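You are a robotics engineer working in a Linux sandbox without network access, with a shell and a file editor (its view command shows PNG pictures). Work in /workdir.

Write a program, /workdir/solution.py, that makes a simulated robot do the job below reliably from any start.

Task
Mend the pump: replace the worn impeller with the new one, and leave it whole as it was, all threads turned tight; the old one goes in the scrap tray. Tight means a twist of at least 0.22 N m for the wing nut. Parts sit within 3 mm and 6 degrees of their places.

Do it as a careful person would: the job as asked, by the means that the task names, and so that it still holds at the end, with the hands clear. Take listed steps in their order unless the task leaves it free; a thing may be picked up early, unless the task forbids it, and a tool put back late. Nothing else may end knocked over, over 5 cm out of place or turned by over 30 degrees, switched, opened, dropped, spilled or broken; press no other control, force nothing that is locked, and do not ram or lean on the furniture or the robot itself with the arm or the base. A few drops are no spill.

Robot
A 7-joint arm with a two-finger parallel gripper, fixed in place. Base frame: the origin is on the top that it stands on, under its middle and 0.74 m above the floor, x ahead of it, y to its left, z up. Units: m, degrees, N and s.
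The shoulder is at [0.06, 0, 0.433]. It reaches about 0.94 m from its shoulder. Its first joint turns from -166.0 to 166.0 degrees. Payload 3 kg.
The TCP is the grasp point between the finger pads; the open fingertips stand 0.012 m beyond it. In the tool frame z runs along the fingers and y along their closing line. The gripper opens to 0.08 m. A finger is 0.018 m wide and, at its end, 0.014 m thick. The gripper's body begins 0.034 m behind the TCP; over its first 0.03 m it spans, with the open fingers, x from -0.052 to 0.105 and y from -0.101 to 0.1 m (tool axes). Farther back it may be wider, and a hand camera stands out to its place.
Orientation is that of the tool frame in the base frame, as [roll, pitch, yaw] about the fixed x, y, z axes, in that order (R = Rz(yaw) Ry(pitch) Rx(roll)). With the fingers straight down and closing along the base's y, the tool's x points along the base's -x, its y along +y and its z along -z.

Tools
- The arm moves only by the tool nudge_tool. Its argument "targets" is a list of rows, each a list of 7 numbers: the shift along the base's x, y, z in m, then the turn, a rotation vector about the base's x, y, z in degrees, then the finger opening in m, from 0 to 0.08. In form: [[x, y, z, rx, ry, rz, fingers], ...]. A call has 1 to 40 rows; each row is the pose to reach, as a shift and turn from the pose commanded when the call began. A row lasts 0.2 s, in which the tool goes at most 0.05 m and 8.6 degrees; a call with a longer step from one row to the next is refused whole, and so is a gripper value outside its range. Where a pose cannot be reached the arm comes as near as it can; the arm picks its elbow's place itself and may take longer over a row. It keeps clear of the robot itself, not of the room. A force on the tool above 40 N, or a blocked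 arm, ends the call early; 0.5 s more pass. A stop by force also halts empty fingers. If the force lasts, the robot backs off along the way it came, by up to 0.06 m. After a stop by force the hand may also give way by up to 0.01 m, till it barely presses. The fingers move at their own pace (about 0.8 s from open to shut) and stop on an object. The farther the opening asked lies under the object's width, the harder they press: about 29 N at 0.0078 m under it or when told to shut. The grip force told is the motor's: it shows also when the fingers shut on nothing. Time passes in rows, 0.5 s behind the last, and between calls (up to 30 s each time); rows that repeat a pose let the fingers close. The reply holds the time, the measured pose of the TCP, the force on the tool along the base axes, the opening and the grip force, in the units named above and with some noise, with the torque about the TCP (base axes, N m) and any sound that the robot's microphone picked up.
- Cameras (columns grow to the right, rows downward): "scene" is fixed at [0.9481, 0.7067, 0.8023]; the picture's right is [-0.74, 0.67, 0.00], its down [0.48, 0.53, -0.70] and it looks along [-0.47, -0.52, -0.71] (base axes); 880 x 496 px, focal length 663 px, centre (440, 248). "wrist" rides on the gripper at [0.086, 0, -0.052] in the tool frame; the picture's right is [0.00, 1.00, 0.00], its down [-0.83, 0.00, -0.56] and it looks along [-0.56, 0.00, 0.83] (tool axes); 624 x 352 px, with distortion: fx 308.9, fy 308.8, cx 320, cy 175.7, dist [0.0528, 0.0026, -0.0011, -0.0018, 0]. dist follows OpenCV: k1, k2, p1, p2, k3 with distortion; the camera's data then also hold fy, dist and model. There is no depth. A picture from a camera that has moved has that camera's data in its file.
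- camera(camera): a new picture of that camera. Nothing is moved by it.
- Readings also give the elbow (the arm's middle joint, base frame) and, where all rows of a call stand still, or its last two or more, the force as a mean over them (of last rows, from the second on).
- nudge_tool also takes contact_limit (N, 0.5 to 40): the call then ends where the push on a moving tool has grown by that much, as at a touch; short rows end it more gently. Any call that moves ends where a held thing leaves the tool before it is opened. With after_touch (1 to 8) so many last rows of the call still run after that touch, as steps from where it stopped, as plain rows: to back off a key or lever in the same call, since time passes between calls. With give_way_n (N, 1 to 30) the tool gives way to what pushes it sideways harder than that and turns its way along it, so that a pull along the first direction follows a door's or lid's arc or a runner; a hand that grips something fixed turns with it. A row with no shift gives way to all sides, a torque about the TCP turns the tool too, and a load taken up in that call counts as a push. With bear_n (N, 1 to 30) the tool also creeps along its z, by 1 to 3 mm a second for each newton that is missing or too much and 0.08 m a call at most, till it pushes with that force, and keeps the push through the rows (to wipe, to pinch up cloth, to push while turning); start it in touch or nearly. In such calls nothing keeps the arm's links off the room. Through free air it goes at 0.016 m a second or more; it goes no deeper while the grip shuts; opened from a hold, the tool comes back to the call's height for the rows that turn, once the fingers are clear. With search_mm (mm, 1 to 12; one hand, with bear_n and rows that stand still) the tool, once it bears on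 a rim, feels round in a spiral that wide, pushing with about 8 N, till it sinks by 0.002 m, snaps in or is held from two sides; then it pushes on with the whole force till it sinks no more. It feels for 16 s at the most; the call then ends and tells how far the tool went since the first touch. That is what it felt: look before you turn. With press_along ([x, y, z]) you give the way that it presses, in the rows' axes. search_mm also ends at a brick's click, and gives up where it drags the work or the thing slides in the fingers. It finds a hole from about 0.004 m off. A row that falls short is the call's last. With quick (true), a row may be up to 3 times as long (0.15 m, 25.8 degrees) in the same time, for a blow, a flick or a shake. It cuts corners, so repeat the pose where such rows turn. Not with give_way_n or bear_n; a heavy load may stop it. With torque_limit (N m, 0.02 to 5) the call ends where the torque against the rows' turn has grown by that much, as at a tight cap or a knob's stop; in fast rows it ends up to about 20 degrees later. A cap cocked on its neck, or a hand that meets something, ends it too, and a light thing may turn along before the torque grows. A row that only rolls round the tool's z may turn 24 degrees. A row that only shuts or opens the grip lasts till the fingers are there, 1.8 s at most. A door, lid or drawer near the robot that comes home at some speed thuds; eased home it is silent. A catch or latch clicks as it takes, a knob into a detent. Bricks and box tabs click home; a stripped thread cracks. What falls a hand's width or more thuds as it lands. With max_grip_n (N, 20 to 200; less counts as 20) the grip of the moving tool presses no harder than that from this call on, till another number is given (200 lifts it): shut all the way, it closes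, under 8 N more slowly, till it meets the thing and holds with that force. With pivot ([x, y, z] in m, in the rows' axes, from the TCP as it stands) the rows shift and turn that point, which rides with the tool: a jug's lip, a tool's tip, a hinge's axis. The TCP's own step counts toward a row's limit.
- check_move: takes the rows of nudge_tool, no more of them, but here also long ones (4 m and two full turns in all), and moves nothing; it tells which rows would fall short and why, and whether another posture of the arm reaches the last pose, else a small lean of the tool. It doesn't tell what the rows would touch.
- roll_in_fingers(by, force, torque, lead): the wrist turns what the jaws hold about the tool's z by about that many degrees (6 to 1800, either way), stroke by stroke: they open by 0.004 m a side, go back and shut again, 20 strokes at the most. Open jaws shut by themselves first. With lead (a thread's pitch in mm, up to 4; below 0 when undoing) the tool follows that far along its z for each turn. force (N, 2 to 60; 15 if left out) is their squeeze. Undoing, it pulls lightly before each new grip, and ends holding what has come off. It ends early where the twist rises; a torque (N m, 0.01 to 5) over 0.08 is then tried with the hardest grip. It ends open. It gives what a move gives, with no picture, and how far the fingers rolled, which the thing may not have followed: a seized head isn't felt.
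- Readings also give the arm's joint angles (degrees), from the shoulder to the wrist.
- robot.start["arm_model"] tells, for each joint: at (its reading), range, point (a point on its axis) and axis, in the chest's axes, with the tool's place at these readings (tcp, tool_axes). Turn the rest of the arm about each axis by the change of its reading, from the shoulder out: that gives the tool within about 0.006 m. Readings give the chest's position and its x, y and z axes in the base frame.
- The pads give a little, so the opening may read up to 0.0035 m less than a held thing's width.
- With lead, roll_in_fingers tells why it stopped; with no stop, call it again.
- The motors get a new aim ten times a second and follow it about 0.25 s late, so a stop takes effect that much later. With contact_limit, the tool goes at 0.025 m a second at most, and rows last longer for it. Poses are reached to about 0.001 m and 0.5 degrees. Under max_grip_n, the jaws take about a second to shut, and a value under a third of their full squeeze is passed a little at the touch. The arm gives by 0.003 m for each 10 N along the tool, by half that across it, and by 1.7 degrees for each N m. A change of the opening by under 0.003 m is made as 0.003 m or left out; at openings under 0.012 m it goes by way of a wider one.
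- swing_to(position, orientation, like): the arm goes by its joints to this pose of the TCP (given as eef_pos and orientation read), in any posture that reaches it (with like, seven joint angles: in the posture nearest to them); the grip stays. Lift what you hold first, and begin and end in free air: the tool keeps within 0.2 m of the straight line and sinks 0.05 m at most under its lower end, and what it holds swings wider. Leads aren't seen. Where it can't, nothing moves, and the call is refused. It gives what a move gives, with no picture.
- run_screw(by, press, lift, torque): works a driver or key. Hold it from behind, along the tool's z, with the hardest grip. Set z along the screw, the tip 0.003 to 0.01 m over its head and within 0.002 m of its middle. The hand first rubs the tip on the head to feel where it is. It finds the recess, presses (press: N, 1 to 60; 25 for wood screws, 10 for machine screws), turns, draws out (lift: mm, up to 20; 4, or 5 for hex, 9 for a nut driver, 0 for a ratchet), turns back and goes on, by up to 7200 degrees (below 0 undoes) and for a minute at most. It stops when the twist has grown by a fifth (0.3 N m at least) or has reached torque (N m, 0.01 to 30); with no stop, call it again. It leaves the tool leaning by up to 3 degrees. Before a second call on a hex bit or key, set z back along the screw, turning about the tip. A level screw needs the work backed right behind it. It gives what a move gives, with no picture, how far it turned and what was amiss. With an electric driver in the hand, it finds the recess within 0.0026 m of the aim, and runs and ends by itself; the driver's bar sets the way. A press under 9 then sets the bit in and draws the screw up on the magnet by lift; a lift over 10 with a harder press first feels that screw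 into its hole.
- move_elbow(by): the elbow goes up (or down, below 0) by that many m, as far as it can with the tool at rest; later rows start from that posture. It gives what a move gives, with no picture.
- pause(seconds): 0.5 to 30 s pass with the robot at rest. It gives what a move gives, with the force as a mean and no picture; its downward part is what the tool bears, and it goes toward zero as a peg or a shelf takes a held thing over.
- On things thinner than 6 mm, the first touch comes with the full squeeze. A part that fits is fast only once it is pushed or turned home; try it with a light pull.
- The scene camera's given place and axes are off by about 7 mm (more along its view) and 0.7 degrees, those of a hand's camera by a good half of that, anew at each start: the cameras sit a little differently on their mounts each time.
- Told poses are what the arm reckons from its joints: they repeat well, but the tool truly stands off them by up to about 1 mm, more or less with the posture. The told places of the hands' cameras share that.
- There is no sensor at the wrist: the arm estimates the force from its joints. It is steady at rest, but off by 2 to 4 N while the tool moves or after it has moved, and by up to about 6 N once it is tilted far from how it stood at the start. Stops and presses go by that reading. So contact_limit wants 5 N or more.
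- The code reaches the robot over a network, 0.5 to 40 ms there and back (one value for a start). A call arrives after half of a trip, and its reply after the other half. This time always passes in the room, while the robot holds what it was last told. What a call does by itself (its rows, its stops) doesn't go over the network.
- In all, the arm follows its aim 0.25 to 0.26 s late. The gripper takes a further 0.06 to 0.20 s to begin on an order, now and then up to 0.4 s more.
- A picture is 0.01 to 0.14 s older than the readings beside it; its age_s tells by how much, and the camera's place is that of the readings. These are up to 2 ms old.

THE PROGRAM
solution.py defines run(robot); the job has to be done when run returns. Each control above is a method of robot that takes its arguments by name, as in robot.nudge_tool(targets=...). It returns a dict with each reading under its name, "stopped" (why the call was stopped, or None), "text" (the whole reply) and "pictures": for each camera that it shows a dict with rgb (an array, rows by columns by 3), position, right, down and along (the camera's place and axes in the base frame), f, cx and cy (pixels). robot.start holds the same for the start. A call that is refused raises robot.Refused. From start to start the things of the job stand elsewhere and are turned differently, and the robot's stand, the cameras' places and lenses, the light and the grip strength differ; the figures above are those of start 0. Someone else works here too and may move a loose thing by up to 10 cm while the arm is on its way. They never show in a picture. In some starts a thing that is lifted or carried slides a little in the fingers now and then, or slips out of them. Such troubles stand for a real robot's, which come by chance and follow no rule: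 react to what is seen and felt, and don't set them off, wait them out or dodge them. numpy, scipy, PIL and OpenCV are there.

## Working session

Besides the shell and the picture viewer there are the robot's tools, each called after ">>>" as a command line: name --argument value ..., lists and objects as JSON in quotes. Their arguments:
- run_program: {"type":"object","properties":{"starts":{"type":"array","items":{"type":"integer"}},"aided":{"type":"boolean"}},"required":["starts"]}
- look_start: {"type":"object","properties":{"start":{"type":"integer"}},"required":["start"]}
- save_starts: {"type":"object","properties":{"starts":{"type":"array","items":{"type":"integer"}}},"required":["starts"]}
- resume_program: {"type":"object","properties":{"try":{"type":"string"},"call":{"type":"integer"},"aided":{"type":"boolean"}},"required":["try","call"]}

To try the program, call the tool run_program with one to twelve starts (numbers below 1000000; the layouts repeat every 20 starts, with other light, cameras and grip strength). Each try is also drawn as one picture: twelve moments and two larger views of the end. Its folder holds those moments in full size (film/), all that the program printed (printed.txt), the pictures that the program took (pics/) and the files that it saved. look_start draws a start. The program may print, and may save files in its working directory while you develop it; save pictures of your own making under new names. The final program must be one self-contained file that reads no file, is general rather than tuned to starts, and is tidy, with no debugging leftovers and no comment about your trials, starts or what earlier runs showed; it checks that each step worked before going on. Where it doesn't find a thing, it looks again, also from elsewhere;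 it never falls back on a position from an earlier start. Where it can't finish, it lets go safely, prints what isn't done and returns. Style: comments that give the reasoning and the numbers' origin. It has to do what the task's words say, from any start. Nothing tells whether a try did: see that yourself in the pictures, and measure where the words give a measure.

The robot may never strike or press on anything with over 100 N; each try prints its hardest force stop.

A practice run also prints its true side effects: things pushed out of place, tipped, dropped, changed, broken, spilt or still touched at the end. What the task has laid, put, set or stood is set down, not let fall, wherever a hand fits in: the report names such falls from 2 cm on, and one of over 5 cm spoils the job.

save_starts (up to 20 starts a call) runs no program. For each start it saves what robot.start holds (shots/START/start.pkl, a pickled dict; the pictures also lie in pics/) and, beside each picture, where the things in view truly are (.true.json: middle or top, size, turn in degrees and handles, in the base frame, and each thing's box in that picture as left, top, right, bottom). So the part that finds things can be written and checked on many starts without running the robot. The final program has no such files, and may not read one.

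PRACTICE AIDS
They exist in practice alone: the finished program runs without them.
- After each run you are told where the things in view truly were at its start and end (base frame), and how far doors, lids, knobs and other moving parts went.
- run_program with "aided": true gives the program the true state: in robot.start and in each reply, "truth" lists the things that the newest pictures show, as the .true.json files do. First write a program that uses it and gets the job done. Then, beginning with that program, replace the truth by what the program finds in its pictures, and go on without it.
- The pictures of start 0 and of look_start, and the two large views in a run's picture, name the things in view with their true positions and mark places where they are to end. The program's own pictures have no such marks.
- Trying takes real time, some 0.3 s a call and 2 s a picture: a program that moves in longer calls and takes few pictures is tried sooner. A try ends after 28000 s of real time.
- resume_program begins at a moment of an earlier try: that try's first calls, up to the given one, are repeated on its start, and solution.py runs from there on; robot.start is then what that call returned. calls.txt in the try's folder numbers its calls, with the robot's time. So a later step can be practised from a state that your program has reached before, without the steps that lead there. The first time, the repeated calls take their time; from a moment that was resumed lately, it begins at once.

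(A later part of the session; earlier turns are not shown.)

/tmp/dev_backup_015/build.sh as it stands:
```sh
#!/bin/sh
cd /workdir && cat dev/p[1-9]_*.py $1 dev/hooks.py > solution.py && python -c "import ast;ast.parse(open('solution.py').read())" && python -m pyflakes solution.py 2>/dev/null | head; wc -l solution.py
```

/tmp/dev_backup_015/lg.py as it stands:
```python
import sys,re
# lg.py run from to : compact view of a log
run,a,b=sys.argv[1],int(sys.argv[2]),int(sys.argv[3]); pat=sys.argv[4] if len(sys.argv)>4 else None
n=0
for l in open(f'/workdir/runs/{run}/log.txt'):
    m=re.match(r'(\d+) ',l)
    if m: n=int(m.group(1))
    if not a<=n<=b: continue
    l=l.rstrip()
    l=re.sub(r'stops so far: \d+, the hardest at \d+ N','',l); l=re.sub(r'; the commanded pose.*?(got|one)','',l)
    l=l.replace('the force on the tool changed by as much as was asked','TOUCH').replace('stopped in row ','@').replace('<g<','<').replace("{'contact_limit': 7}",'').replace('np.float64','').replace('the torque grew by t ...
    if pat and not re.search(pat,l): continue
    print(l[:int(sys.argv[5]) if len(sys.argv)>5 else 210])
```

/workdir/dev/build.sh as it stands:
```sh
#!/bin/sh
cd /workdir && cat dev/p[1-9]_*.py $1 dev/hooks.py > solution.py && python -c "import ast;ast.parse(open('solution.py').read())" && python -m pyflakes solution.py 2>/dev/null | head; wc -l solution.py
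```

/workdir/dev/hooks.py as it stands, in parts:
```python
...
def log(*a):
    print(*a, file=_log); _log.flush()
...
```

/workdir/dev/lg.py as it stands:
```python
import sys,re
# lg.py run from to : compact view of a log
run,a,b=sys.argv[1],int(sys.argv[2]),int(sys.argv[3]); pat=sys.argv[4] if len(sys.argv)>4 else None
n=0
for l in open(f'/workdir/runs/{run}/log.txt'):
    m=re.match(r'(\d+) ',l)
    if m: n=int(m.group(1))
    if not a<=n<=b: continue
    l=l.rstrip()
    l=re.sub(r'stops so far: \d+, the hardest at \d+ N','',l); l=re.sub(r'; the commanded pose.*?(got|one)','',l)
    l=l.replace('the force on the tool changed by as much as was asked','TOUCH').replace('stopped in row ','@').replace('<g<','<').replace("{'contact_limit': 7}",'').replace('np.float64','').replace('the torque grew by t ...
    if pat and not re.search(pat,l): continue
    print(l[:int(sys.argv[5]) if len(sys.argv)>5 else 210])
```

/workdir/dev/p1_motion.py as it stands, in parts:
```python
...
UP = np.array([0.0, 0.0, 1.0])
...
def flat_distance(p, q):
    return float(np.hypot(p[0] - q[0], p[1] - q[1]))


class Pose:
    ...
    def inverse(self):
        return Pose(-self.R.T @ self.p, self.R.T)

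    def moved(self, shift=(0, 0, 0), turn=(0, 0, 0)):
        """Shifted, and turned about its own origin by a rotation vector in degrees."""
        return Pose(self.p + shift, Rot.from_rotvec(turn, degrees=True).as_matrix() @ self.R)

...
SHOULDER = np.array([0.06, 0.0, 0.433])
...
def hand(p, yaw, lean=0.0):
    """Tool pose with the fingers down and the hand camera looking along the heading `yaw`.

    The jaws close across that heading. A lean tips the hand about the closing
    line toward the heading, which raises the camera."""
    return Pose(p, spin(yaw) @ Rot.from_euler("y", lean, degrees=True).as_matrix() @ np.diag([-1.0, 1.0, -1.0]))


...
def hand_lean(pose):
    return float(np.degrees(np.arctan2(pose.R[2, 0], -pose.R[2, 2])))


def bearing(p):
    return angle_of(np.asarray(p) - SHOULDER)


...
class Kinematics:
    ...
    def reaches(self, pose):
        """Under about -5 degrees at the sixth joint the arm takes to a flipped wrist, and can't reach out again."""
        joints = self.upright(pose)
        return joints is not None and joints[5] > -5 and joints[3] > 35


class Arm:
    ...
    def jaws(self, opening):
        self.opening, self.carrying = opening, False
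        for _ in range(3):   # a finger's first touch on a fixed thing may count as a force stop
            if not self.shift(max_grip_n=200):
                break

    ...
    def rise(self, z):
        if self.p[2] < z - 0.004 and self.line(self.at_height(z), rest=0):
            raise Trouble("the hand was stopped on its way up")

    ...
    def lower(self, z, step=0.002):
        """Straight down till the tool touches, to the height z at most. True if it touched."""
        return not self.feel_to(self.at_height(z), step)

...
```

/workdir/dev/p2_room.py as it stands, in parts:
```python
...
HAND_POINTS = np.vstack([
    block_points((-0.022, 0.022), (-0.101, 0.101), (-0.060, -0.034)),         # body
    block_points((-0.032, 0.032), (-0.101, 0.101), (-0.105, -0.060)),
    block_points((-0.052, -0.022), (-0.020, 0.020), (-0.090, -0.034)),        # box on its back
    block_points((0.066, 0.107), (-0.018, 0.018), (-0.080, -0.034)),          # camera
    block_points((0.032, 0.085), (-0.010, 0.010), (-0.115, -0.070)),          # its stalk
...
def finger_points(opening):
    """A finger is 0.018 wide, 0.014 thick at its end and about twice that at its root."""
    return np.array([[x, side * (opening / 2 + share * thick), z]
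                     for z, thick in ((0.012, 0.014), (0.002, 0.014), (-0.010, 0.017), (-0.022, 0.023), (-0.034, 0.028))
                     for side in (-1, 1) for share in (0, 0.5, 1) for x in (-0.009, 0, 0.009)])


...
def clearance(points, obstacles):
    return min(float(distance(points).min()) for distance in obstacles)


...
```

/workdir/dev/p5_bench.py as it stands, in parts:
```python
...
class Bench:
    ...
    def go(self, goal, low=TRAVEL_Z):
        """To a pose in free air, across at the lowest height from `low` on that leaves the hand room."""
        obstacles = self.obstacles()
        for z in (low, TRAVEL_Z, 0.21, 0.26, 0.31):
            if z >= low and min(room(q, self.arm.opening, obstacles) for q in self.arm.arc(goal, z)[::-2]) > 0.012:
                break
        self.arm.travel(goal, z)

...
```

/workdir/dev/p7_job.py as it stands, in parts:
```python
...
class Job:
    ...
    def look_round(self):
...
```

```bash
cd /workdir/dev && python lg.py 019_start7 0 2000 '>>' 170 | tail -60; python lg.py 019_start7 545 600 '' 200
```

```text
   >> close_on ('second wing nut', True, '[235.5, 374.0, 106.0] y-1.9', [0.3, 0.0, 14.1])
   >> park ('second wing nut', '[407.2, 625.7, 0.0] y173.5')
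   >> close_on ('third wing nut', True, '[329.1, 348.7, 100.0] y44.9', [-0.1, 0.0, 14.0])
   >> close_on ('third wing nut', True, '[329.1, 348.7, 100.3] y-15.1', [0.0, 0.0, 14.0])
   >> close_on ('third wing nut', True, '[329.1, 348.7, 100.8] y-14.9', [0.0, 0.0, 13.8])
   >> close_on ('third wing nut', True, '[329.1, 348.7, 101.3] y-14.5', [0.2, 0.0, 13.8])
   >> close_on ('third wing nut', True, '[329.1, 348.7, 101.8] y-14.9', [-0.1, 0.0, 14.3])
   >> close_on ('third wing nut', True, '[329.1, 348.7, 102.3] y-14.8', [0.2, 0.0, 13.7])
   >> close_on ('third wing nut', True, '[329.1, 348.7, 102.7] y-14.7', [0.0, 0.0, 14.0])
   >> close_on ('third wing nut', True, '[329.1, 348.7, 103.2] y-15.2', [-0.2, 0.0, 14.4])
   >> close_on ('third wing nut', True, '[329.1, 348.7, 103.8] y-14.8', [0.1, 0.0, 13.8])
   >> close_on ('third wing nut', True, '[329.1, 348.7, 104.2] y-14.6', [0.1, 0.0, 14.0])
   >> close_on ('third wing nut', True, '[329.1, 348.7, 104.7] y-14.8', [0.2, 0.0, 13.8])
   >> close_on ('third wing nut', True, '[329.1, 348.7, 105.2] y-14.8', [0.4, 0.0, 14.5])
   >> close_on ('third wing nut', True, '[329.1, 348.7, 105.8] y-15.0', [0.3, 0.0, 14.1])
   >> park ('third wing nut', '[304.5, 565.5, 0.0] y-150.9')
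   >> close_on ('yoke', True, '[289.6, 388.4, 93.0] y74.9', [-0.2, 0.0, 21.0])
   >> park ('yoke', '[495.8, 459.3, 0.0] y61.2')
   >> close_on ('cup', True, '[289.6, 388.4, 60.0] y44.9', [-0.3, 0.0, 27.8])
   >> park ('cup', '[410.5, 551.3, 0.0] y42.8')
   >> close_on ('worn impeller', True, '[289.6, 388.4, 66.0] y44.9', [0.2, 0.0, 17.1])
   >> locate ('scrap tray', '[542.1, 609.8, 0.0] y45.0')
   >> watch ('new impeller', True, '[182.0, 473.8, 0.0] y6.7')
   >> watch ('new impeller', True, '[182.5, 473.6, -0.0] y6.7')
   >> close_on ('new impeller', True, '[182.3, 473.7, -0.0] y6.7', [0.2, 0.0, 17.3])
   >> insert ('new impeller', True)
   >> seated ('new impeller', True, [0.3, 0.9, -0.6], 0.1, 0.8)
   >> watch ('cup', True, '[410.4, 551.3, -0.0] y42.8')
   >> watch ('cup', True, '[410.5, 552.2, -0.0] y42.8')
   >> close_on ('cup', True, '[410.4, 551.7, -0.0] y42.8', [-0.5, 0.0, 27.9])
   >> insert ('cup', True)
   >> seated ('cup', True, [0.0, 0.0, 0.8], 0.0, 0.0)
   >> locate ('yoke', '[497.4, 463.6, -0.0] y59.6')
   >> watch ('yoke', False, '[497.4, 463.6, -0.0] y59.6')
   >> locate ('yoke', '[497.4, 463.2, -0.0] y59.6')
   >> watch ('yoke', False, '[497.4, 463.2, -0.0] y59.6')
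   >> watch ('yoke', True, '[494.0, 461.3, -0.0] y60.3')
   >> locate ('yoke', '[497.4, 463.7, -0.0] y59.5')
   >> watch ('yoke', False, '[497.4, 463.7, -0.0] y59.5')
   >> locate ('yoke', '[497.5, 463.6, -0.0] y59.6')
   >> watch ('yoke', False, '[497.5, 463.6, -0.0] y59.6')
   >> locate ('yoke', '[497.3, 463.4, -0.0] y59.6')
   >> watch ('yoke', False, '[497.3, 463.4, -0.0] y59.6')
   >> watch ('yoke', True, '[492.0, 462.1, -0.0] y61.6')
   >> locate ('yoke', '[497.7, 463.3, -0.0] y59.5')
   >> watch ('yoke', False, '[497.7, 463.3, -0.0] y59.5')
   >> watch ('yoke', True, '[494.3, 461.2, -0.0] y60.3')
   >> locate ('yoke', '[497.6, 463.7, -0.0] y59.5')
   >> watch ('yoke', False, '[497.6, 463.7, -0.0] y59.5')
   >> locate ('yoke', '[497.5, 463.6, -0.0] y59.6')
   >> watch ('yoke', False, '[497.5, 463.6, -0.0] y59.6')
   >> locate ('yoke', '[497.5, 463.8, -0.0] y59.7')
   >> watch ('yoke', False, '[497.5, 463.8, -0.0] y59.7')
   >> watch ('yoke', False, '[490.0, 464.7, -0.0] y62.9')
   >> locate ('yoke', '[497.8, 463.4, -0.0] y59.5')
   >> watch ('yoke', False, '[497.8, 463.4, -0.0] y59.5')
   >> watch ('yoke', False, '[489.9, 464.8, -0.0] y62.8')
   >> locate ('yoke', '[497.7, 463.3, -0.0] y59.5')
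   >> watch ('yoke', False, '[497.7, 463.3, -0.0] y59.5')
   >> watch ('yoke', False, '[489.9, 465.0, -0.0] y62.7')
545 856s travel<look_from_above<locate<watch [468.6, 433.2, 342.3] y46.4 l20 F [-1, 0, -1] T 0.11 w79.6 j [94, 6, 80, -4]
546 PIC look_from_above<locate<watch
   >> locate ('yoke', '[497.5, 463.6, -0.0] y59.6')
   >> watch ('yoke', False, '[497.5, 463.6, -0.0] y59.6')
547 857s jaws<take<pick_up<fit [468.5, 433.1, 342.2] y46.4 l20 F [-1, 0, -1] T 0.1 w79.6 j [94, 6, 80, -4]
548 862s travel<go<watch<take [497.7, 463.8, 110.4] y179.9 l0 F [-2, -1, -2] T 0.19 w79.6 j [104, -9, 31, -127]
549 863s travel<go<watch<take [497.8, 463.7, 110.6] y179.8 l0 F [-2, -1, -2] T 0.2 w79.6 j [104, -9, 31, -127]
550 PIC watch<take<pick_up
551 868s rise<travel<look_from_above<locate [497.3, 463.4, 330.1] y179.8 l0 F [-2, 1, -3] T 0.03 w79.6 j [105, -4, 53, -130]
552 873s travel<look_from_above<locate<watch [468.7, 432.8, 342.3] y46.4 l20 F [-1, -1, -1] T 0.13 w79.6 j [94, 1, 80, -1]
553 874s travel<look_from_above<locate<watch [468.8, 432.8, 342.1] y46.5 l20 F [-1, -1, -1] T 0.14 w79.6 j [94, 1, 80, -1]
554 PIC look_from_above<locate<watch
   >> locate ('yoke', '[497.5, 463.8, -0.0] y59.7')
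   >> watch ('yoke', False, '[497.5, 463.8, -0.0] y59.7')
555 875s jaws<take<pick_up<fit [468.8, 432.8, 342.1] y46.5 l20 F [-1, -1, -1] T 0.14 w79.6 j [94, 1, 80, -1]
556 880s travel<go<watch<take [497.4, 464.0, 161.1] y179.7 l0 F [-2, 0, -1] T 0.25 w79.6 j [106, -13, 36, -124]
557 881s travel<go<watch<take [497.4, 464.1, 161.2] y179.6 l0 F [-2, 0, -1] T 0.24 w79.6 j [106, -13, 36, -124]
558 PIC watch<take<pick_up
   >> watch ('yoke', False, '[490.0, 464.7, -0.0] y62.9')
559 882s jaws<take<pick_up<fit [497.3, 464.0, 161.1] y179.6 l0 F [-2, 0, -1] T 0.25 w79.6 j [106, -13, 36, -124]
560 887s travel<go<watch<take [490.4, 464.5, 71.7] y2.8 l-0 F [-1, -1, -1] T 0.17 w79.6 j [101, 28, 31, 26]
561 888s travel<go<watch<take [490.3, 464.6, 71.7] y3.0 l-0 F [-1, -1, -2] T 0.17 w79.6 j [101, 28, 31, 26]
562 PIC watch<take<pick_up
563 892s rise<travel<look_from_above<locate [490.2, 464.1, 329.9] y3.0 l-0 F [-1, 0, -1] T 0.1 w79.6 j [106, 14, 54, 34]
564 894s travel<look_from_above<locate<watch [462.0, 433.6, 342.8] y47.0 l20 F [0, -1, -3] T 0.04 w79.6 j [95, 9, 80, -6]
565 895s travel<look_from_above<locate<watch [461.2, 434.2, 342.2] y47.1 l20 F [-1, -1, -3] T 0.13 w79.6 j [95, 9, 80, -6]
566 PIC look_from_above<locate<watch
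   >> locate ('yoke', '[497.8, 463.4, -0.0] y59.5')
   >> watch ('yoke', False, '[497.8, 463.4, -0.0] y59.5')
567 896s jaws<take<pick_up<fit [461.2, 434.2, 342.2] y47.1 l20 F [-1, -1, -3] T 0.12 w79.6 j [95, 9, 80, -6]
568 901s travel<go<watch<take [497.6, 463.6, 160.3] y179.7 l-0 F [0, 0, -1] T 0.33 w79.6 j [106, 0, 35, -133]
569 902s travel<go<watch<take [497.6, 463.6, 160.5] y179.6 l-0 F [0, 0, -1] T 0.33 w79.6 j [106, 0, 35, -133]
570 PIC watch<take<pick_up
   >> watch ('yoke', False, '[489.9, 464.8, -0.0] y62.8')
571 903s jaws<take<pick_up<fit [497.6, 463.5, 160.4] y179.6 l-0 F [0, 0, -1] T 0.34 w79.6 j [106, 0, 35, -133]
572 908s travel<go<watch<take [489.7, 465.1, 110.8] y2.7 l-0 F [-2, 1, 0] T 0.3 w79.6 j [103, 39, 37, 20]
573 910s travel<go<watch<take [490.2, 465.1, 111.2] y2.9 l-0 F [-2, 0, -1] T 0.2 w79.6 j [104, 24, 33, 29] {'by': 0.2} out of reach, approached as far as the arm can: row 1
574 910s travel<go<watch<take [490.2, 464.8, 111.0] y2.9 l-0 F [-2, 0, -1] T 0.19 w79.6 j [104, 24, 33, 28]
575 PIC watch<take<pick_up
576 914s rise<travel<look_from_above<locate [489.6, 465.0, 330.2] y2.9 l-0 F [-1, -1, -3] T 0.15 w79.6 j [105, 12, 54, 36]
577 915s travel<look_from_above<locate<watch [462.0, 433.5, 342.8] y47.3 l20 F [1, -1, -2] T -0.03 w79.6 j [95, 7, 80, -5]
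578 916s travel<look_from_above<locate<watch [461.8, 433.8, 342.6] y47.1 l20 F [1, -1, -2] T -0.01 w79.6 j [95, 7, 80, -5]
579 PIC look_from_above<locate<watch
   >> locate ('yoke', '[497.7, 463.3, -0.0] y59.5')
   >> watch ('yoke', False, '[497.7, 463.3, -0.0] y59.5')
580 917s jaws<take<pick_up<fit [461.8, 433.8, 342.7] y47.1 l20 F [1, -1, -2] T 0.0 w79.6 j [95, 7, 80, -5]
581 922s travel<go<watch<take [497.4, 464.1, 160.5] y179.5 l-0 F [-1, 0, -2] T 0.14 w79.6 j [106, -3, 35, -130]
582 923s travel<go<watch<take [497.5, 464.0, 160.6] y179.4 l-0 F [-1, 0, -2] T 0.14 w79.6 j [106, -3, 35, -130]
583 PIC watch<take<pick_up
   >> watch ('yoke', False, '[489.9, 465.0, -0.0] y62.7')
584 924s rise<stand_back [497.7, 463.0, 250.1] y179.4 l-0 F [-1, 0, -2] T -0.02 w79.6 j [107, -1, 44, -131]
```

```bash
cd /workdir/dev && python lg.py 019_start7 0 2000 'PIC.*clamp' 260; python lg.py 019_start7 345 385 '' 200; cat pm.py; python pm.py /tmp/m1.png 2 1.2 ../runs/019_start7/c0475.pkl ../runs/019_start7/c0546.pkl ../runs/019_start7/c0550.pkl ../runs/019_start7/c0562.pkl
```

```text
3 PIC look_from_above<find_pump<survey new impeller(182, 474, 10) y-173.0 t0 impeller cup(290, 389, 76) y-135.0 t0 clamp yoke(300, 379, 105) y-135.0 t0 wing nut(329, 349, 109) y-135.0 t0 wing nut(304, 443, 109) y-135.0 t0 wing nut(236, 374, 109) y-135.0 t0 pum
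348 PIC park<take_off clamp yoke(502, 447, 150) y-149.0 t0 wing nut(304, 565, 9) y29.0 t0
355 PIC park<take_off clamp yoke(502, 449, 146) y-151.0 t15 pump scrap(538, 609, 4) y-135.0 tNone scrap tray(538, 609, 15) y-135.0 t0
371 PIC park<take_off impeller cup(410, 552, 148) y-137.0 t0 clamp yoke(502, 448, 20) y-151.0 t17
413 PIC watch<take<pick_up clamp yoke(502, 449, 20) y-151.0 t17 pump scrap(539, 610, 4) y-135.0 tNone scrap tray(539, 610, 15) y-135.0 t0
345 500s rise<travel<go<park [289.7, 388.5, 160.2] y105.1 l-0 F [-1, -1, -2] T -0.06 w23.1 j [145, 4, 16, -49]
346 502s travel<go<park<take_off [494.7, 458.2, 159.4] y91.5 l0 F [-1, 0, -2] T 0.08 w23.1 j [107, 8, 35, -50]
347 503s travel<go<park<take_off [494.4, 458.6, 159.7] y91.5 l0 F [-1, 0, -2] T 0.04 w23.1 j [107, 8, 35, -50]
348 PIC park<take_off clamp yoke(502, 447, 150) y-149.0 t0 wing nut(304, 565, 9) y29.0 t0
349 506s set_down<park<take_off [495.3, 459.7, 41.3] y91.6 l-1 F [-3, 0, 5] T 0.22 w23.1 j [101, 11, 25, -52]
350 508s feel_to<lower<set_down<park [495.2, 459.4, 36.9] y91.5 l-1 F [-2, 0, 2] T 0.23 w23.1 j [100, 11, 25, -52]  @5: TOUCH
351 509s feel_to<lower<set_down<park [495.3, 459.2, 37.0] y91.4 l-0 F [-2, 0, 2] T 0.09 w23.1 j [100, 11, 25, -52]  @3: TOUCH
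352 511s rise<travel<go<park [494.1, 459.1, 159.4] y91.4 l0 F [-1, 1, -2] T 0.07 w23.1 j [107, 7, 35, -49]
353 511s travel<go<park<take_off [494.6, 459.2, 159.5] y91.4 l0 F [-1, 0, -2] T 0.07 w23.1 j [107, 7, 35, -49]
354 512s travel<go<park<take_off [494.6, 459.3, 159.5] y91.4 l0 F [-1, 0, -1] T 0.06 w23.1 j [107, 7, 35, -49]
355 PIC park<take_off clamp yoke(502, 449, 146) y-151.0 t15 pump scrap(538, 609, 4) y-135.0 tNone scrap tray(538, 609, 15) y-135.0 t0
356 515s set_down<park<take_off [494.7, 458.6, 44.0] y91.4 l0 F [-1, -1, -1] T 0.1 w23.1 j [101, 9, 26, -51]
357 516s feel_to<lower<set_down<park [494.9, 458.8, 37.5] y91.4 l0 F [0, 0, 1] T 0.1 w23.1 j [100, 9, 26, -51]  @5: TOUCH
358 518s feel_to<lower<set_down<park [495.7, 459.0, 36.9] y91.4 l-0 F [-1, 0, 2] T 0.21 w23.1 j [100, 9, 25, -51]  @4: TOUCH
359 519s jaws<let_go<set_down<park [494.9, 458.5, 36.1] y91.4 l0 F [-1, 0, 2] T 0.19 w44.1 j [100, 9, 26, -51]
360 520s rise<let_go<set_down<park [494.6, 458.6, 85.2] y91.4 l0 F [-1, 1, -1] T 0.0 w44.1 j [104, 8, 29, -50]
   >> park ('yoke', '[495.8, 459.3, 0.0] y61.2')
361 521s jaws<reach_for<lift_off<pick_up [494.8, 458.8, 85.4] y91.4 l0 F [0, 1, -1] T -0.03 w75.2 j [104, 8, 29, -50]
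362 522s rise<travel<go<reach_for [495.0, 458.1, 159.9] y91.4 l0 F [-1, 0, -1] T 0.1 w75.2 j [107, 6, 35, -49]
363 524s travel<go<reach_for<lift_off [289.6, 388.1, 159.6] y75.2 l-0 F [0, 0, -1] T 0.19 w75.2 j [145, 8, 16, -22]
364 525s travel<go<reach_for<lift_off [289.3, 388.5, 122.5] y75.2 l0 F [0, -1, -1] T 0.23 w75.2 j [144, 11, 12, -23]
365 528s feel_to<reach_for<lift_off<pick_up [289.6, 388.4, 87.8] y74.7 l0 F [0, 1, -1] T 0.17 w75.2 j [141, 12, 8, -24] 
366 530s jaws<close_on<reach_for<lift_off [289.5, 388.2, 87.8] y74.7 l0 F [0, 1, -1] T 0.14 w57.8 j [141, 12, 8, -24]
   >> close_on ('cup', True, '[289.6, 388.4, 60.0] y44.9', [-0.3, 0.0, 27.8])
367 534s draw_off<lift_off<pick_up<take_off [290.0, 388.7, 122.6] y74.7 l0 F [-2, -1, -3] T 0.05 w57.8 j [143, 12, 12, -24] {'contact_limit': 30}
368 535s rise<travel<go<park [289.6, 388.6, 160.3] y74.7 l0 F [-2, 0, -4] T 0.09 w57.8 j [145, 9, 17, -22]
369 538s travel<go<park<take_off [410.7, 549.7, 159.4] y72.6 l0 F [-1, -1, -4] T 0.25 w57.8 j [102, 9, 38, -21]
370 539s travel<go<park<take_off [410.1, 551.3, 159.9] y72.6 l0 F [-1, 0, -4] T 0.23 w57.8 j [102, 9, 38, -21]
371 PIC park<take_off impeller cup(410, 552, 148) y-137.0 t0 clamp yoke(502, 448, 20) y-151.0 t17
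372 541s set_down<park<take_off [410.1, 550.9, 45.6] y72.6 l0 F [-2, 0, -3] T 0.23 w57.8 j [95, 12, 30, -22]
373 544s feel_to<lower<set_down<park [410.7, 551.2, 28.0] y72.6 l0 F [-1, -1, -2] T 0.23 w57.8 j [93, 12, 29, -22]  @12: TOUCH
374 545s feel_to<lower<set_down<park [410.5, 551.2, 28.0] y72.6 l0 F [-2, -1, -3] T 0.12 w57.8 j [93, 12, 29, -22]  @4: TOUCH
375 546s jaws<let_go<set_down<park [410.6, 551.4, 28.1] y72.6 l0 F [-1, -1, -1] T 0.09 w74.8 j [93, 12, 29, -22]
376 547s rise<let_go<set_down<park [410.2, 551.1, 78.4] y72.6 l0 F [-1, 1, -1] T 0.0 w74.8 j [98, 10, 32, -21]
   >> park ('cup', '[410.5, 551.3, 0.0] y42.8')
377 548s jaws<inspect<scrap [410.4, 551.1, 78.5] y72.6 l0 F [-1, 1, -1] T 0.01 w79.8 j [98, 10, 32, -21]
378 550s rise<travel<go<inspect [410.5, 551.1, 159.6] y72.6 l0 F [0, 0, -2] T 0.21 w79.8 j [102, 8, 38, -20]
379 551s travel<go<inspect<scrap [296.4, 400.7, 159.9] y59.4 l15 F [-1, 2, -1] T 0.13 w79.8 j [132, 8, 40, -5]
380 552s travel<go<inspect<scrap [296.5, 401.0, 154.7] y59.5 l15 F [-2, 1, -1] T 0.19 w79.8 j [132, 8, 40, -5]
381 PIC inspect<scrap impeller cup(410, 552, 16) y-137.0 t0 worn impelle(290, 389, 76) y-135.0 t0
382 553s rise<travel<go<inspect [296.6, 400.7, 159.7] y59.5 l15 F [-2, 0, -2] T 0.11 w79.8 j [132, 8, 40, -5]
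383 556s travel<go<inspect<scrap [297.1, 382.6, 160.2] y139.4 l-0 F [-1, 0, 0] T 0.17 w79.8 j [146, -3, 17, -78]
384 557s travel<go<inspect<scrap [296.9, 382.5, 155.1] y139.3 l-0 F [-1, 0, 0] T 0.27 w79.8 j [145, -3, 16, -78]
385 PIC inspect<scrap
import sys,cv2,numpy as np,pickle
# pm.py out cols scale pkl...
out,cols,sc=sys.argv[1],int(sys.argv[2]),float(sys.argv[3])
ims=[]
for f in sys.argv[4:]:
    crop=None
    if ':' in f:
        f,c=f.split(':'); crop=list(map(int,c.split(',')))
    im=np.ascontiguousarray(pickle.load(open(f,'rb'))['pic']['rgb'][...,::-1])
    if crop: im=im[crop[1]:crop[3],crop[0]:crop[2]]
    im=cv2.resize(im,None,fx=sc,fy=sc,interpolation=cv2.INTER_CUBIC if sc>1 else cv2.INTER_AREA)
    cv2.putText(im,'/'.join(f.split('/')[-2:])[-34:],(3,12),0,0.42,(0,255,0),1)
    ims.append(im)
h=max(i.shape[0] for i in ims);w=max(i.shape[1] for i in ims)
rows=(len(ims)+cols-1)//cols
W=np.zeros((rows*h,cols*w,3),np.uint8)
for k,i in enumerate(ims): W[k//cols*h:k//cols*h+i.shape[0],k%cols*w:k%cols*w+i.shape[1]]=i
cv2.imwrite(out,W)
```

```bash
cd /workdir/dev && python pm.py /tmp/m1.png 2 1.2 ../runs/019_start7/c0003.pkl ../runs/019_start7/c0348.pkl ../runs/019_start7/c0546.pkl ../runs/019_start7/c0550.pkl && echo ok; python lg.py 019_start7 0 60 '>>' 200
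```

```text
ok
   >> survey ('[289.6, 388.4, 0.0] y44.9', 2)
   >> locate ('scrap tray', '[535.4, 620.0, 0.0] y45.3')
   >> locate ('new impeller', '[181.4, 474.7, 0.0] y6.7')
   >> close_on ('first wing nut', True, '[304.2, 442.5, 100.0] y44.9', [-0.2, 0.0, 13.8])
   >> close_on ('first wing nut', True, '[304.2, 442.5, 100.4] y-5.5', [0.1, 0.0, 13.9])
   >> close_on ('first wing nut', True, '[304.2, 442.5, 100.8] y-5.8', [-0.1, 0.0, 14.0])
   >> close_on ('first wing nut', True, '[304.2, 442.5, 101.3] y-6.1', [0.4, 0.0, 13.8])
```

View /tmp/m1.png

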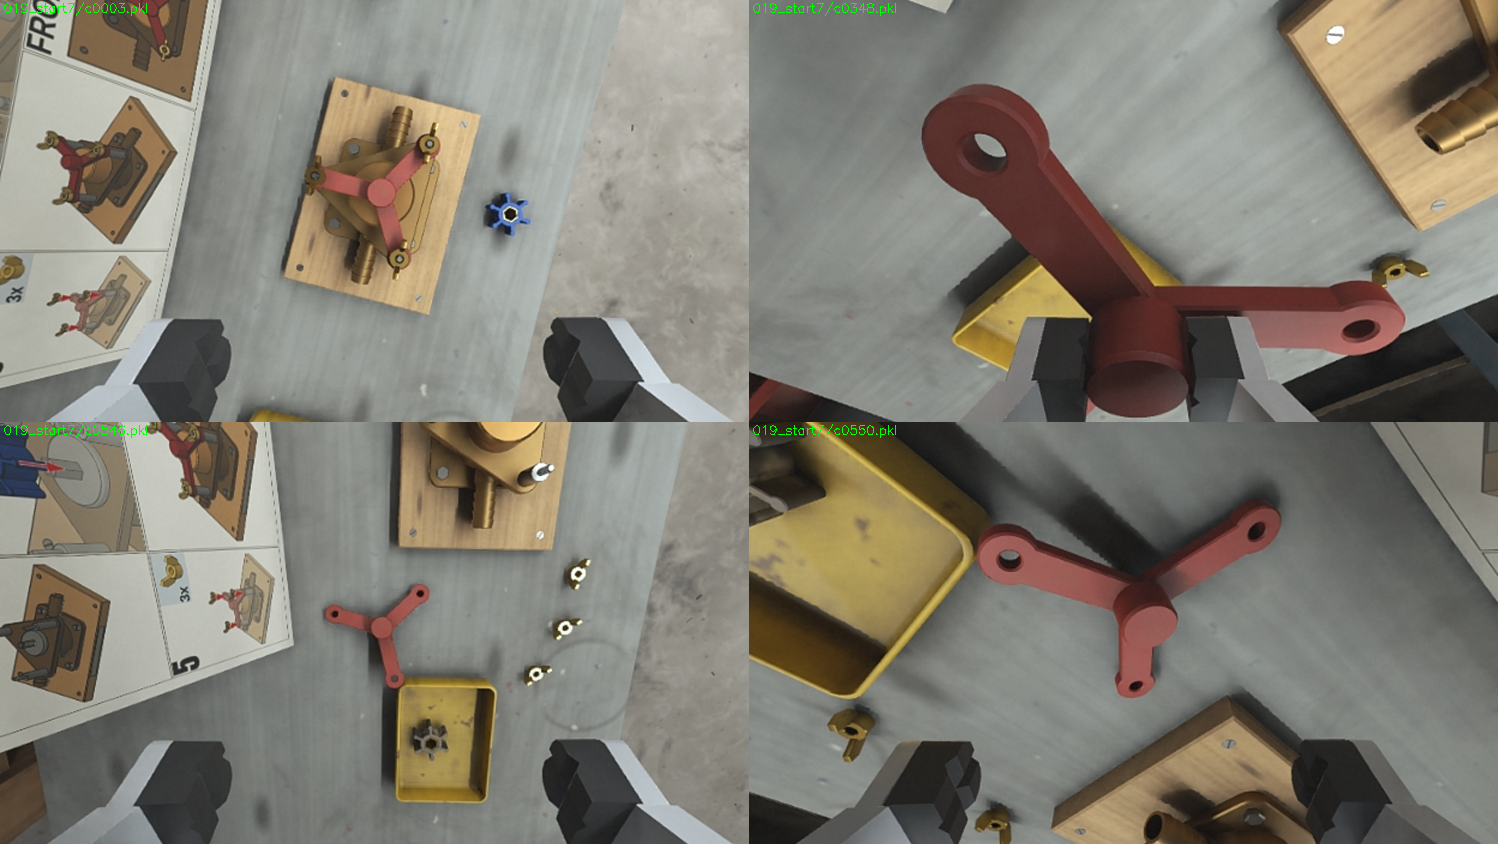

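```bash
cd /workdir/dev && python lg.py 019_start32 225 1100 '>> (find_again|grab|park|SLIP|close_on.*False)|PIC views.*nut|PIC park|close_on<grab' 230 | cut -c1-230 | head -120
```

```text
   >> SLIPPED
232 PIC views<find_fallen<find_again wing nut(537, -418, 9) y-95.0 t0 wing nut(569, -291, 8) y-78.0 t90
   >> find_again ('second wing nut', '[577.8, -288.8, 7.9] y-78.8', 92, False)
243 359s jaws<close_on<grab<pick_up [568.8, -290.1, 13.0] y11.2 l0 F [0, 0, 1] T 0.31 w31.6 j [109, -12, 18, -32]
   >> close_on ('second wing nut', False, '[577.8, -288.8, 7.9] y-78.8', [-9.1, 0.0, 5.1])
   >> grab ('second wing nut', 40)
247 PIC park<pick_up<take_off wing nut(587, -309, 156) y-88.0 t51
   >> park ('second wing nut', '[594.5, -305.8, 0.0] y-87.5')
257 PIC views<find_fallen<find_again wing nut(574, -309, 7) y-68.0 t122
   >> find_again ('second wing nut', '[580.6, -305.8, 11.0] y-67.6', 122, False)
268 407s jaws<close_on<grab<pick_up [573.7, -308.9, 14.8] y22.4 l-16 F [-1, 1, 0] T 0.15 w32.6 j [111, 6, 7, -69]
   >> close_on ('second wing nut', False, '[580.6, -305.8, 11.0] y-67.6', [-6.2, 0.0, 5.7])
   >> grab ('second wing nut', 40)
272 PIC park<pick_up<take_off wing nut(584, -311, 154) y-60.0 t67
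   >> park ('second wing nut', '[591.8, -306.2, 0.0] y-60.1')
282 PIC views<find_fallen<find_again wing nut(577, -315, 7) y-61.0 t122
   >> find_again ('second wing nut', '[583.5, -311.1, 11.0] y-61.3', 122, False)
293 455s jaws<close_on<grab<pick_up [577.0, -314.4, 15.9] y28.7 l-24 F [1, -1, 2] T 0.39 w32.6 j [110, 19, 8, -93]
   >> close_on ('second wing nut', False, '[583.5, -311.1, 11.0] y-61.3', [-4.7, 0.0, 7.4])
   >> grab ('second wing nut', 40)
297 PIC park<pick_up<take_off wing nut(583, -312, 155) y-60.0 t58
   >> park ('second wing nut', '[589.7, -307.5, 0.0] y-60.1')
307 PIC views<find_fallen<find_again wing nut(573, -318, 7) y-59.0 t122
   >> find_again ('second wing nut', '[579.6, -313.0, 11.0] y-58.9', 122, False)
318 505s jaws<close_on<grab<pick_up [573.3, -317.4, 16.1] y31.0 l-24 F [-1, 2, 2] T 0.02 w32.6 j [109, 27, 10, -101]
   >> close_on ('second wing nut', False, '[579.6, -313.0, 11.0] y-58.9', [-4.9, 0.0, 7.8])
   >> grab ('second wing nut', 40)
322 PIC park<pick_up<take_off
   >> park ('second wing nut', '[589.9, -307.1, 0.0] y-60.0')
332 PIC views<find_fallen<find_again wing nut(574, -317, 7) y-62.0 t122
   >> find_again ('second wing nut', '[580.0, -312.8, 11.0] y-61.9', 122, False)
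343 554s jaws<close_on<grab<pick_up [573.5, -315.7, 15.2] y28.0 l-16 F [-1, 0, 3] T 0.22 w32.6 j [109, 26, 11, -90]
   >> close_on ('second wing nut', False, '[580.0, -312.8, 11.0] y-61.9', [-5.7, 0.0, 6.0])
   >> grab ('second wing nut', 40)
347 PIC park<pick_up<take_off wing nut(584, -311, 155) y-61.0 t66
   >> park ('second wing nut', '[591.3, -306.6, 0.0] y-60.0')
357 PIC views<find_fallen<find_again wing nut(577, -316, 7) y-59.0 t122
   >> find_again ('second wing nut', '[582.7, -311.2, 11.0] y-58.4', 122, False)
369 604s jaws<close_on<grab<pick_up [576.1, -315.7, 16.0] y31.4 l-24 F [-1, 0, 2] T 0.23 w32.6 j [107, 37, 12, -108]
   >> close_on ('second wing nut', False, '[582.7, -311.2, 11.0] y-58.4', [-5.3, 0.0, 7.8])
   >> grab ('second wing nut', 40)
   >> SLIPPED
375 PIC views<find_fallen<find_again wing nut(585, -309, 9) y-74.0 t0
   >> find_again ('second wing nut', '[584.9, -308.8, 0.0] y106.9', 0, True)
395 PIC park<take_off wing nut(643, -417, 156) y-133.0 t0
   >> park ('second wing nut', '[643.9, -416.3, 0.0] y47.2')
496 PIC park<take_off wing nut(508, -559, 155) y46.0 t0 wing nut(643, -417, 9) y-133.0 t0
   >> park ('third wing nut', '[509.6, -558.9, 0.0] y-133.7')
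512 PIC park<take_off clamp yoke(431, -486, 151) y129.0 t0 wing nut(509, -559, 9) y46.0 t0
   >> park ('yoke', '[441.6, -477.8, 0.0] y-21.1')
528 PIC park<take_off impeller cup(593, -361, 149) y71.0 t0 clamp yoke(431, -486, 12) y129.0 t0
   >> park ('cup', '[593.6, -360.1, 0.0] y-109.3')
578 PIC park<take<pick_up new impeller(579, -305, 147) y119.0 t0
   >> park ('new impeller', '[579.7, -303.9, 0.0] y-120.1')
   >> SLIPPED
   >> find_again ('yoke', '[441.8, -476.5, 0.0] y100.2', 0, True)
   >> SLIPPED
827 PIC views<find_fallen<find_again wing nut(674, -446, 7) y-134.0 t122
   >> find_again ('second wing nut', '[680.2, -450.5, 11.0] y-133.0', 122, False)
838 1371s jaws<close_on<grab<pick_up [674.5, -445.3, 15.6] y-43.1 l-24 F [-1, 0, 3] T 0.21 w32.6 j [75, 27, 9, -8]
   >> close_on ('second wing nut', False, '[680.2, -450.5, 11.0] y-133.0', [-5.2, 0.0, 7.3])
   >> grab ('second wing nut', 40)
842 PIC park<pick_up<do_up wing nut(449, -424, 155) y-122.0 t59
   >> park ('second wing nut', '[455.4, -427.4, 0.0] y-121.9')
852 PIC views<find_fallen<find_again wing nut(440, -418, 7) y-122.0 t122
   >> find_again ('second wing nut', '[446.2, -421.3, 11.0] y-120.4', 122, False)
866 1432s jaws<close_on<grab<pick_up [440.5, -418.0, 15.8] y-30.7 l-0 F [1, -1, 0] T 0.1 w32.6 j [112, 30, 18, -38]
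   >> close_on ('second wing nut', False, '[446.2, -421.3, 11.0] y-120.4', [-6.6, 0.0, 4.8])
   >> grab ('second wing nut', 40)
870 PIC park<pick_up<do_up wing nut(452, -426, 154) y-123.0 t82
   >> park ('second wing nut', '[458.5, -429.4, 0.0] y-122.1')
880 PIC views<find_fallen<find_again wing nut(447, -423, 7) y-123.0 t122
   >> find_again ('second wing nut', '[453.5, -426.7, 11.0] y-122.6', 122, False)
891 1488s jaws<close_on<grab<pick_up [447.6, -423.2, 13.4] y-32.5 l-0 F [0, 0, 2] T 0.07 w32.8 j [110, 31, 19, -36]
   >> close_on ('second wing nut', False, '[453.5, -426.7, 11.0] y-122.6', [-6.9, 0.0, 2.4])
   >> grab ('second wing nut', 40)
895 PIC park<pick_up<do_up wing nut(453, -426, 155) y-122.0 t83
   >> park ('second wing nut', '[460.1, -429.5, 0.0] y-122.1')
905 PIC views<find_fallen<find_again wing nut(447, -422, 7) y-123.0 t122
   >> find_again ('second wing nut', '[453.1, -426.2, 11.0] y-122.8', 122, False)
916 1546s jaws<close_on<grab<pick_up [447.0, -422.2, 13.2] y-32.8 l0 F [0, -1, 1] T 0.13 w32.6 j [110, 34, 20, -38]
   >> close_on ('second wing nut', False, '[453.1, -426.2, 11.0] y-122.8', [-7.3, 0.0, 2.2])
   >> grab ('second wing nut', 40)
920 PIC park<pick_up<do_up wing nut(452, -426, 155) y-122.0 t83
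   >> park ('second wing nut', '[460.1, -430.0, 0.0] y-122.4')
930 PIC views<find_fallen<find_again wing nut(447, -423, 7) y-121.0 t122
   >> find_again ('second wing nut', '[453.4, -426.5, 11.0] y-122.0', 122, False)
941 1603s jaws<close_on<grab<pick_up [446.9, -422.6, 12.8] y-31.8 l0 F [0, 1, 1] T 0.14 w32.8 j [110, 37, 21, -41]
   >> close_on ('second wing nut', False, '[453.4, -426.5, 11.0] y-122.0', [-7.6, 0.0, 1.8])
   >> grab ('second wing nut', 40)
945 PIC park<pick_up<do_up wing nut(453, -426, 154) y-121.0 t83
   >> park ('second wing nut', '[460.3, -429.8, 0.0] y-122.2')
955 PIC views<find_fallen<find_again wing nut(447, -423, 7) y-120.0 t122
   >> find_again ('second wing nut', '[453.6, -426.6, 11.0] y-120.8', 122, False)
967 1661s jaws<close_on<grab<pick_up [447.5, -422.6, 13.7] y-31.1 l-8 F [1, 0, 1] T 0.15 w32.6 j [114, 31, 6, -42]
   >> close_on ('second wing nut', False, '[453.6, -426.6, 11.0] y-120.8', [-6.8, 0.0, 3.7])
   >> grab ('second wing nut', 40)
971 PIC park<pick_up<do_up wing nut(452, -425, 155) y-121.0 t75
   >> park ('second wing nut', '[458.8, -429.0, 0.0] y-122.0')
981 PIC views<find_fallen<find_again wing nut(444, -422, 7) y-112.0 t122
   >> find_again ('second wing nut', '[451.1, -424.1, 11.0] y-110.9', 122, False)
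   >> grab ('second wing nut', None)
   >> find_again ('second wing nut', '[451.1, -424.1, 11.0] y-110.9', 122, False)
   >> grab ('second wing nut', None)
   >> find_again ('second wing nut', '[450.9, -424.2, 11.0] y-111.3', 122, False)
```

```bash
cd /workdir/dev && python lg.py 019_start13 405 720 '>> (find_again|grab|park|SLIP|close_on.*False)|PIC views.*nut|PIC park|close_on<grab' 230 | cut -c1-230 | head -120
```

```text
   >> SLIPPED
   >> find_again ('new impeller', '[466.5, 214.6, 0.0] y40.6', 0, True)
   >> SLIPPED
542 PIC views<find_fallen<find_again wing nut(661, 134, 7) y-29.0 t122
   >> find_again ('first wing nut', '[664.6, 140.4, 11.0] y-29.0', 122, False)
553 863s jaws<close_on<grab<pick_up [660.7, 133.7, 15.7] y60.8 l-24 F [-1, 1, 2] T 0.13 w32.5 j [110, 6, 1, -71]
   >> close_on ('first wing nut', False, '[664.6, 140.4, 11.0] y-29.0', [-5.1, 0.0, 7.4])
   >> grab ('first wing nut', 40)
557 PIC park<pick_up<do_up wing nut(646, 177, 156) y-28.0 t58
   >> park ('first wing nut', '[650.1, 183.9, 0.0] y-27.5')
567 PIC views<find_fallen<find_again wing nut(642, 167, 7) y-29.0 t122
   >> find_again ('first wing nut', '[645.3, 173.7, 11.0] y-26.9', 122, False)
578 915s jaws<close_on<grab<pick_up [641.8, 167.0, 15.0] y62.9 l-16 F [0, 0, 2] T 0.17 w32.5 j [110, 8, 5, -63]
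   >> close_on ('first wing nut', False, '[645.3, 173.7, 11.0] y-26.9', [-6.2, 0.0, 5.9])
   >> grab ('first wing nut', 40)
582 PIC park<pick_up<do_up wing nut(647, 178, 155) y-28.0 t66
   >> park ('first wing nut', '[651.3, 184.8, 0.0] y-27.6')
592 PIC views<find_fallen<find_again wing nut(643, 170, 7) y-30.0 t122
   >> find_again ('first wing nut', '[646.6, 176.0, 11.0] y-29.5', 122, False)
603 968s jaws<close_on<grab<pick_up [642.9, 169.6, 15.4] y60.4 l-16 F [0, 1, 1] T 0.19 w32.5 j [110, 13, 5, -64]
   >> close_on ('first wing nut', False, '[646.6, 176.0, 11.0] y-29.5', [-5.9, 0.0, 6.3])
   >> grab ('first wing nut', 40)
607 PIC park<pick_up<do_up wing nut(646, 179, 155) y-28.0 t66
   >> park ('first wing nut', '[650.7, 185.3, 0.0] y-27.5')
617 PIC views<find_fallen<find_again wing nut(643, 170, 7) y-27.0 t122
   >> find_again ('first wing nut', '[646.0, 176.3, 11.0] y-25.4', 122, False)
628 1018s jaws<close_on<grab<pick_up [642.7, 169.5, 14.8] y64.7 l-16 F [-1, -1, 1] T 0.11 w32.5 j [110, 16, 6, -72]
   >> close_on ('first wing nut', False, '[646.0, 176.3, 11.0] y-25.4', [-6.2, 0.0, 5.7])
   >> grab ('first wing nut', 40)
632 PIC park<pick_up<do_up wing nut(647, 179, 155) y-29.0 t66
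   >> park ('first wing nut', '[651.0, 185.9, 0.0] y-27.9')
642 PIC views<find_fallen<find_again wing nut(641, 170, 7) y-35.0 t122
   >> find_again ('first wing nut', '[645.5, 176.4, 11.0] y-33.8', 122, False)
653 1069s jaws<close_on<grab<pick_up [641.3, 169.7, 15.3] y56.5 l-16 F [0, 1, 1] T 0.05 w32.5 j [110, 24, 4, -69]
   >> close_on ('first wing nut', False, '[645.5, 176.4, 11.0] y-33.8', [-6.4, 0.0, 6.3])
   >> grab ('first wing nut', 40)
657 PIC park<pick_up<do_up wing nut(647, 179, 155) y-28.0 t66
   >> park ('first wing nut', '[650.9, 185.5, 0.0] y-27.7')
667 PIC views<find_fallen<find_again wing nut(643, 171, 7) y-29.0 t122
   >> find_again ('first wing nut', '[646.1, 176.5, 11.0] y-27.4', 122, False)
678 1119s jaws<close_on<grab<pick_up [642.8, 169.2, 14.6] y62.7 l-16 F [0, 0, 1] T 0.24 w32.5 j [109, 29, 7, -79]
   >> close_on ('first wing nut', False, '[646.1, 176.5, 11.0] y-27.4', [-6.7, 0.0, 5.7])
   >> grab ('first wing nut', 40)
682 PIC park<pick_up<do_up
   >> park ('first wing nut', '[650.6, 186.0, 0.0] y-27.5')
692 PIC views<find_fallen<find_again wing nut(642, 177, 8) y-46.0 t90
   >> find_again ('first wing nut', '[649.2, 183.1, 9.4] y-47.1', 96, False)
703 1169s jaws<close_on<grab<pick_up [642.9, 176.9, 14.7] y43.2 l-8 F [0, 0, 1] T 0.21 w30.9 j [107, 29, 12, -50]
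   >> close_on ('first wing nut', False, '[649.2, 183.1, 9.4] y-47.1', [-8.0, 0.0, 6.5])
   >> grab ('first wing nut', 44)
707 PIC park<pick_up<do_up wing nut(623, 175, 156) y-11.0 t38
   >> park ('first wing nut', '[625.5, 180.7, 0.0] y-11.0')
717 PIC views<find_fallen<find_again wing nut(624, 177, 9) y40.0 t0
```

```bash
cd /workdir/dev && cat > x_t.py <<'EOF'


def run(robot):
    job = Job(robot); job.look_round()
    arm, bench, hands = job.arm, job.bench, job.hands
    arm.jaws(0.033)
    obstacles = bench.obstacles()
    for lean in (0, -20, -26, -30, -35, -40, -50, 35, 40, 45, 50, 55, 60, 65, 70, 80):
        best = (-1, None)
        for x in np.arange(-0.25, 0.4, 0.02):
            for y in np.arange(-0.2, 0.08, 0.02):
                p = bench.pump([x, y, 0.012])
                for turn in ((180, 165, 150, 195) if lean > 0 else (0, 20, -20)):
                    q = hand(p, bearing(p) + turn, lean)
                    if not 0.5 < flat_distance(p, SHOULDER) < 0.8: continue
                    gap = clearance(q(HAND_POINTS[::3]), obstacles)
                    if gap > best[0] and bench.pump.inverse()(q(HAND_POINTS[::3]))[:, 1].max() < 0.16 and arm.kinematics.reaches(q) and arm.kinematics.reaches(q.moved(UP * 0.1)): best = (gap, q)
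        gap, q = best
        if gap < 0.008: log('   >> LEAN', lean, 'no room', gap); continue
        low = min(q(HAND_POINTS)[:, 2].min(), q(finger_points(0.033))[:, 2].min())
        bench.go(q.moved(UP * (0.012 - low)))
        touched = arm.lower(0.005)
        log('   >> LEAN', lean, 'gap %.3f' % gap, touched, 'tcp z %.1f' % (arm.p[2] * 1000), 'model %.1f' % ((0.012 - low) * 1000), 'lean %.1f' % hand_lean(arm.pose))
        arm.rise(0.16)
    arm.rise(0.25)
EOF
./build.sh dev/x_t.py
```

```text
1740 solution.py
```

>>> run_program --starts '[14,3]' --aided true

```text
start 14: the program ran to its end; ended at 68 s after 44 calls; force stops 0; side effects: pump scrap is still touched; picture: runs/020_start14/film.png
truly, at the start (base frame, m): new impeller middle [0.658, 0.019, 0.01], turned 36.0 degrees; impeller cup middle [0.48, 0.12, 0.076], turned 180.0 degrees; clamp yoke middle [0.48, 0.106, 0.105], turned 180.0 degrees; wing nut middle [0.48, 0.064, 0.109], turned 180.0 degrees; wing nut middle [0.529, 0.148, 0.109], turned 180.0 degrees; wing nut middle [0.432, 0.148, 0.109], turned 180.0 degrees; pump scrap top [0.81, 0.1, 0.004], turned 180.0 degrees
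truly, at the end (base frame, m): new impeller middle [0.658, 0.019, 0.01], turned 36.0 degrees; wing nut middle [0.432, 0.148, 0.109], turned 180.0 degrees; pump scrap top [0.813, 0.1, 0.004], turned 180.0 degrees; scrap tray middle [0.813, 0.1, 0.015], turned 180.0 degrees
CRASH Trouble('the arm did not get to its place')

start 3: the program ran to its end; ended at 168 s after 87 calls; force stops 0; side effects: none; picture: runs/020_start3/film.png
truly, at the start (base frame, m): new impeller middle [0.484, -0.076, 0.01], turned -50.0 degrees; impeller cup middle [0.43, 0.12, 0.076], turned 180.0 degrees; clamp yoke middle [0.43, 0.106, 0.105], turned 180.0 degrees; wing nut middle [0.43, 0.064, 0.109], turned -180.0 degrees; wing nut middle [0.478, 0.148, 0.109], turned -180.0 degrees; wing nut middle [0.382, 0.148, 0.109], turned -180.0 degrees; pump scrap top [0.76, 0.1, 0.004], turned 180.0 degrees; pump leaflet middle [0.471, -0.241, 0.133], turned 178.0 degrees; wire spool middle [0.368, -0.427, 0.323], turned -125.0 degrees; penetrating oil can middle [0.57, -0.44, 0.381], turned 0.0 degrees; lid middle [0.57, -0.44, 0.453], turned 0.0 degrees
truly, at the end (base frame, m): new impeller middle [0.484, -0.076, 0.01], turned -50.0 degrees; impeller cup middle [0.43, 0.12, 0.076], turned 180.0 degrees; clamp yoke middle [0.43, 0.106, 0.105], turned 180.0 degrees; wing nut middle [0.43, 0.064, 0.109], turned -180.0 degrees; wing nut middle [0.478, 0.148, 0.109], turned -180.0 degrees; wing nut middle [0.382, 0.148, 0.109], turned -180.0 degrees; pump scrap top [0.76, 0.1, 0.004], turned 180.0 degrees; scrap tray middle [0.76, 0.1, 0.015], turned 180.0 degrees; oil can middle [0.8, -0.44, 0.393], turned 0.0 degrees; pump leaflet middle [0.471, -0.241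, 0.133], turned 178.0 degrees
```

```bash
cd /workdir/dev && for s in 14 3; do python lg.py 020_start$s 0 2000 'LEAN|Error|Trouble' 200; done
```

```text
   >> LEAN 0 gap 0.028 True tcp z 12.9 model 12.0 lean -0.0
   >> LEAN -20 gap 0.027 True tcp z 15.2 model 14.4 lean -19.9
    raise Trouble("the arm did not get to its place")
<run_path>.Trouble: the arm did not get to its place
   >> LEAN 0 gap 0.042 True tcp z 12.3 model 12.0 lean 0.2
   >> LEAN -20 gap 0.028 True tcp z 14.8 model 14.4 lean -19.8
   >> LEAN -26 gap 0.026 True tcp z 15.0 model 16.3 lean -26.0
   >> LEAN -30 gap 0.024 True tcp z 15.2 model 24.1 lean -30.2
   >> LEAN -35 gap 0.019 True tcp z 15.2 model 33.5 lean -34.9
   >> LEAN -40 no room -0.0013107773071559907
   >> LEAN -50 no room -1
   >> LEAN 35 gap 0.019 True tcp z 15.1 model 15.0 lean 34.9
   >> LEAN 40 gap 0.016 True tcp z 15.2 model 15.0 lean 39.8
   >> LEAN 45 gap 0.010 True tcp z 14.9 model 14.8 lean 44.8
   >> LEAN 50 no room -1
   >> LEAN 55 no room -1
   >> LEAN 60 no room -1
   >> LEAN 65 no room -1
   >> LEAN 70 no room -1
   >> LEAN 80 no room -1
```

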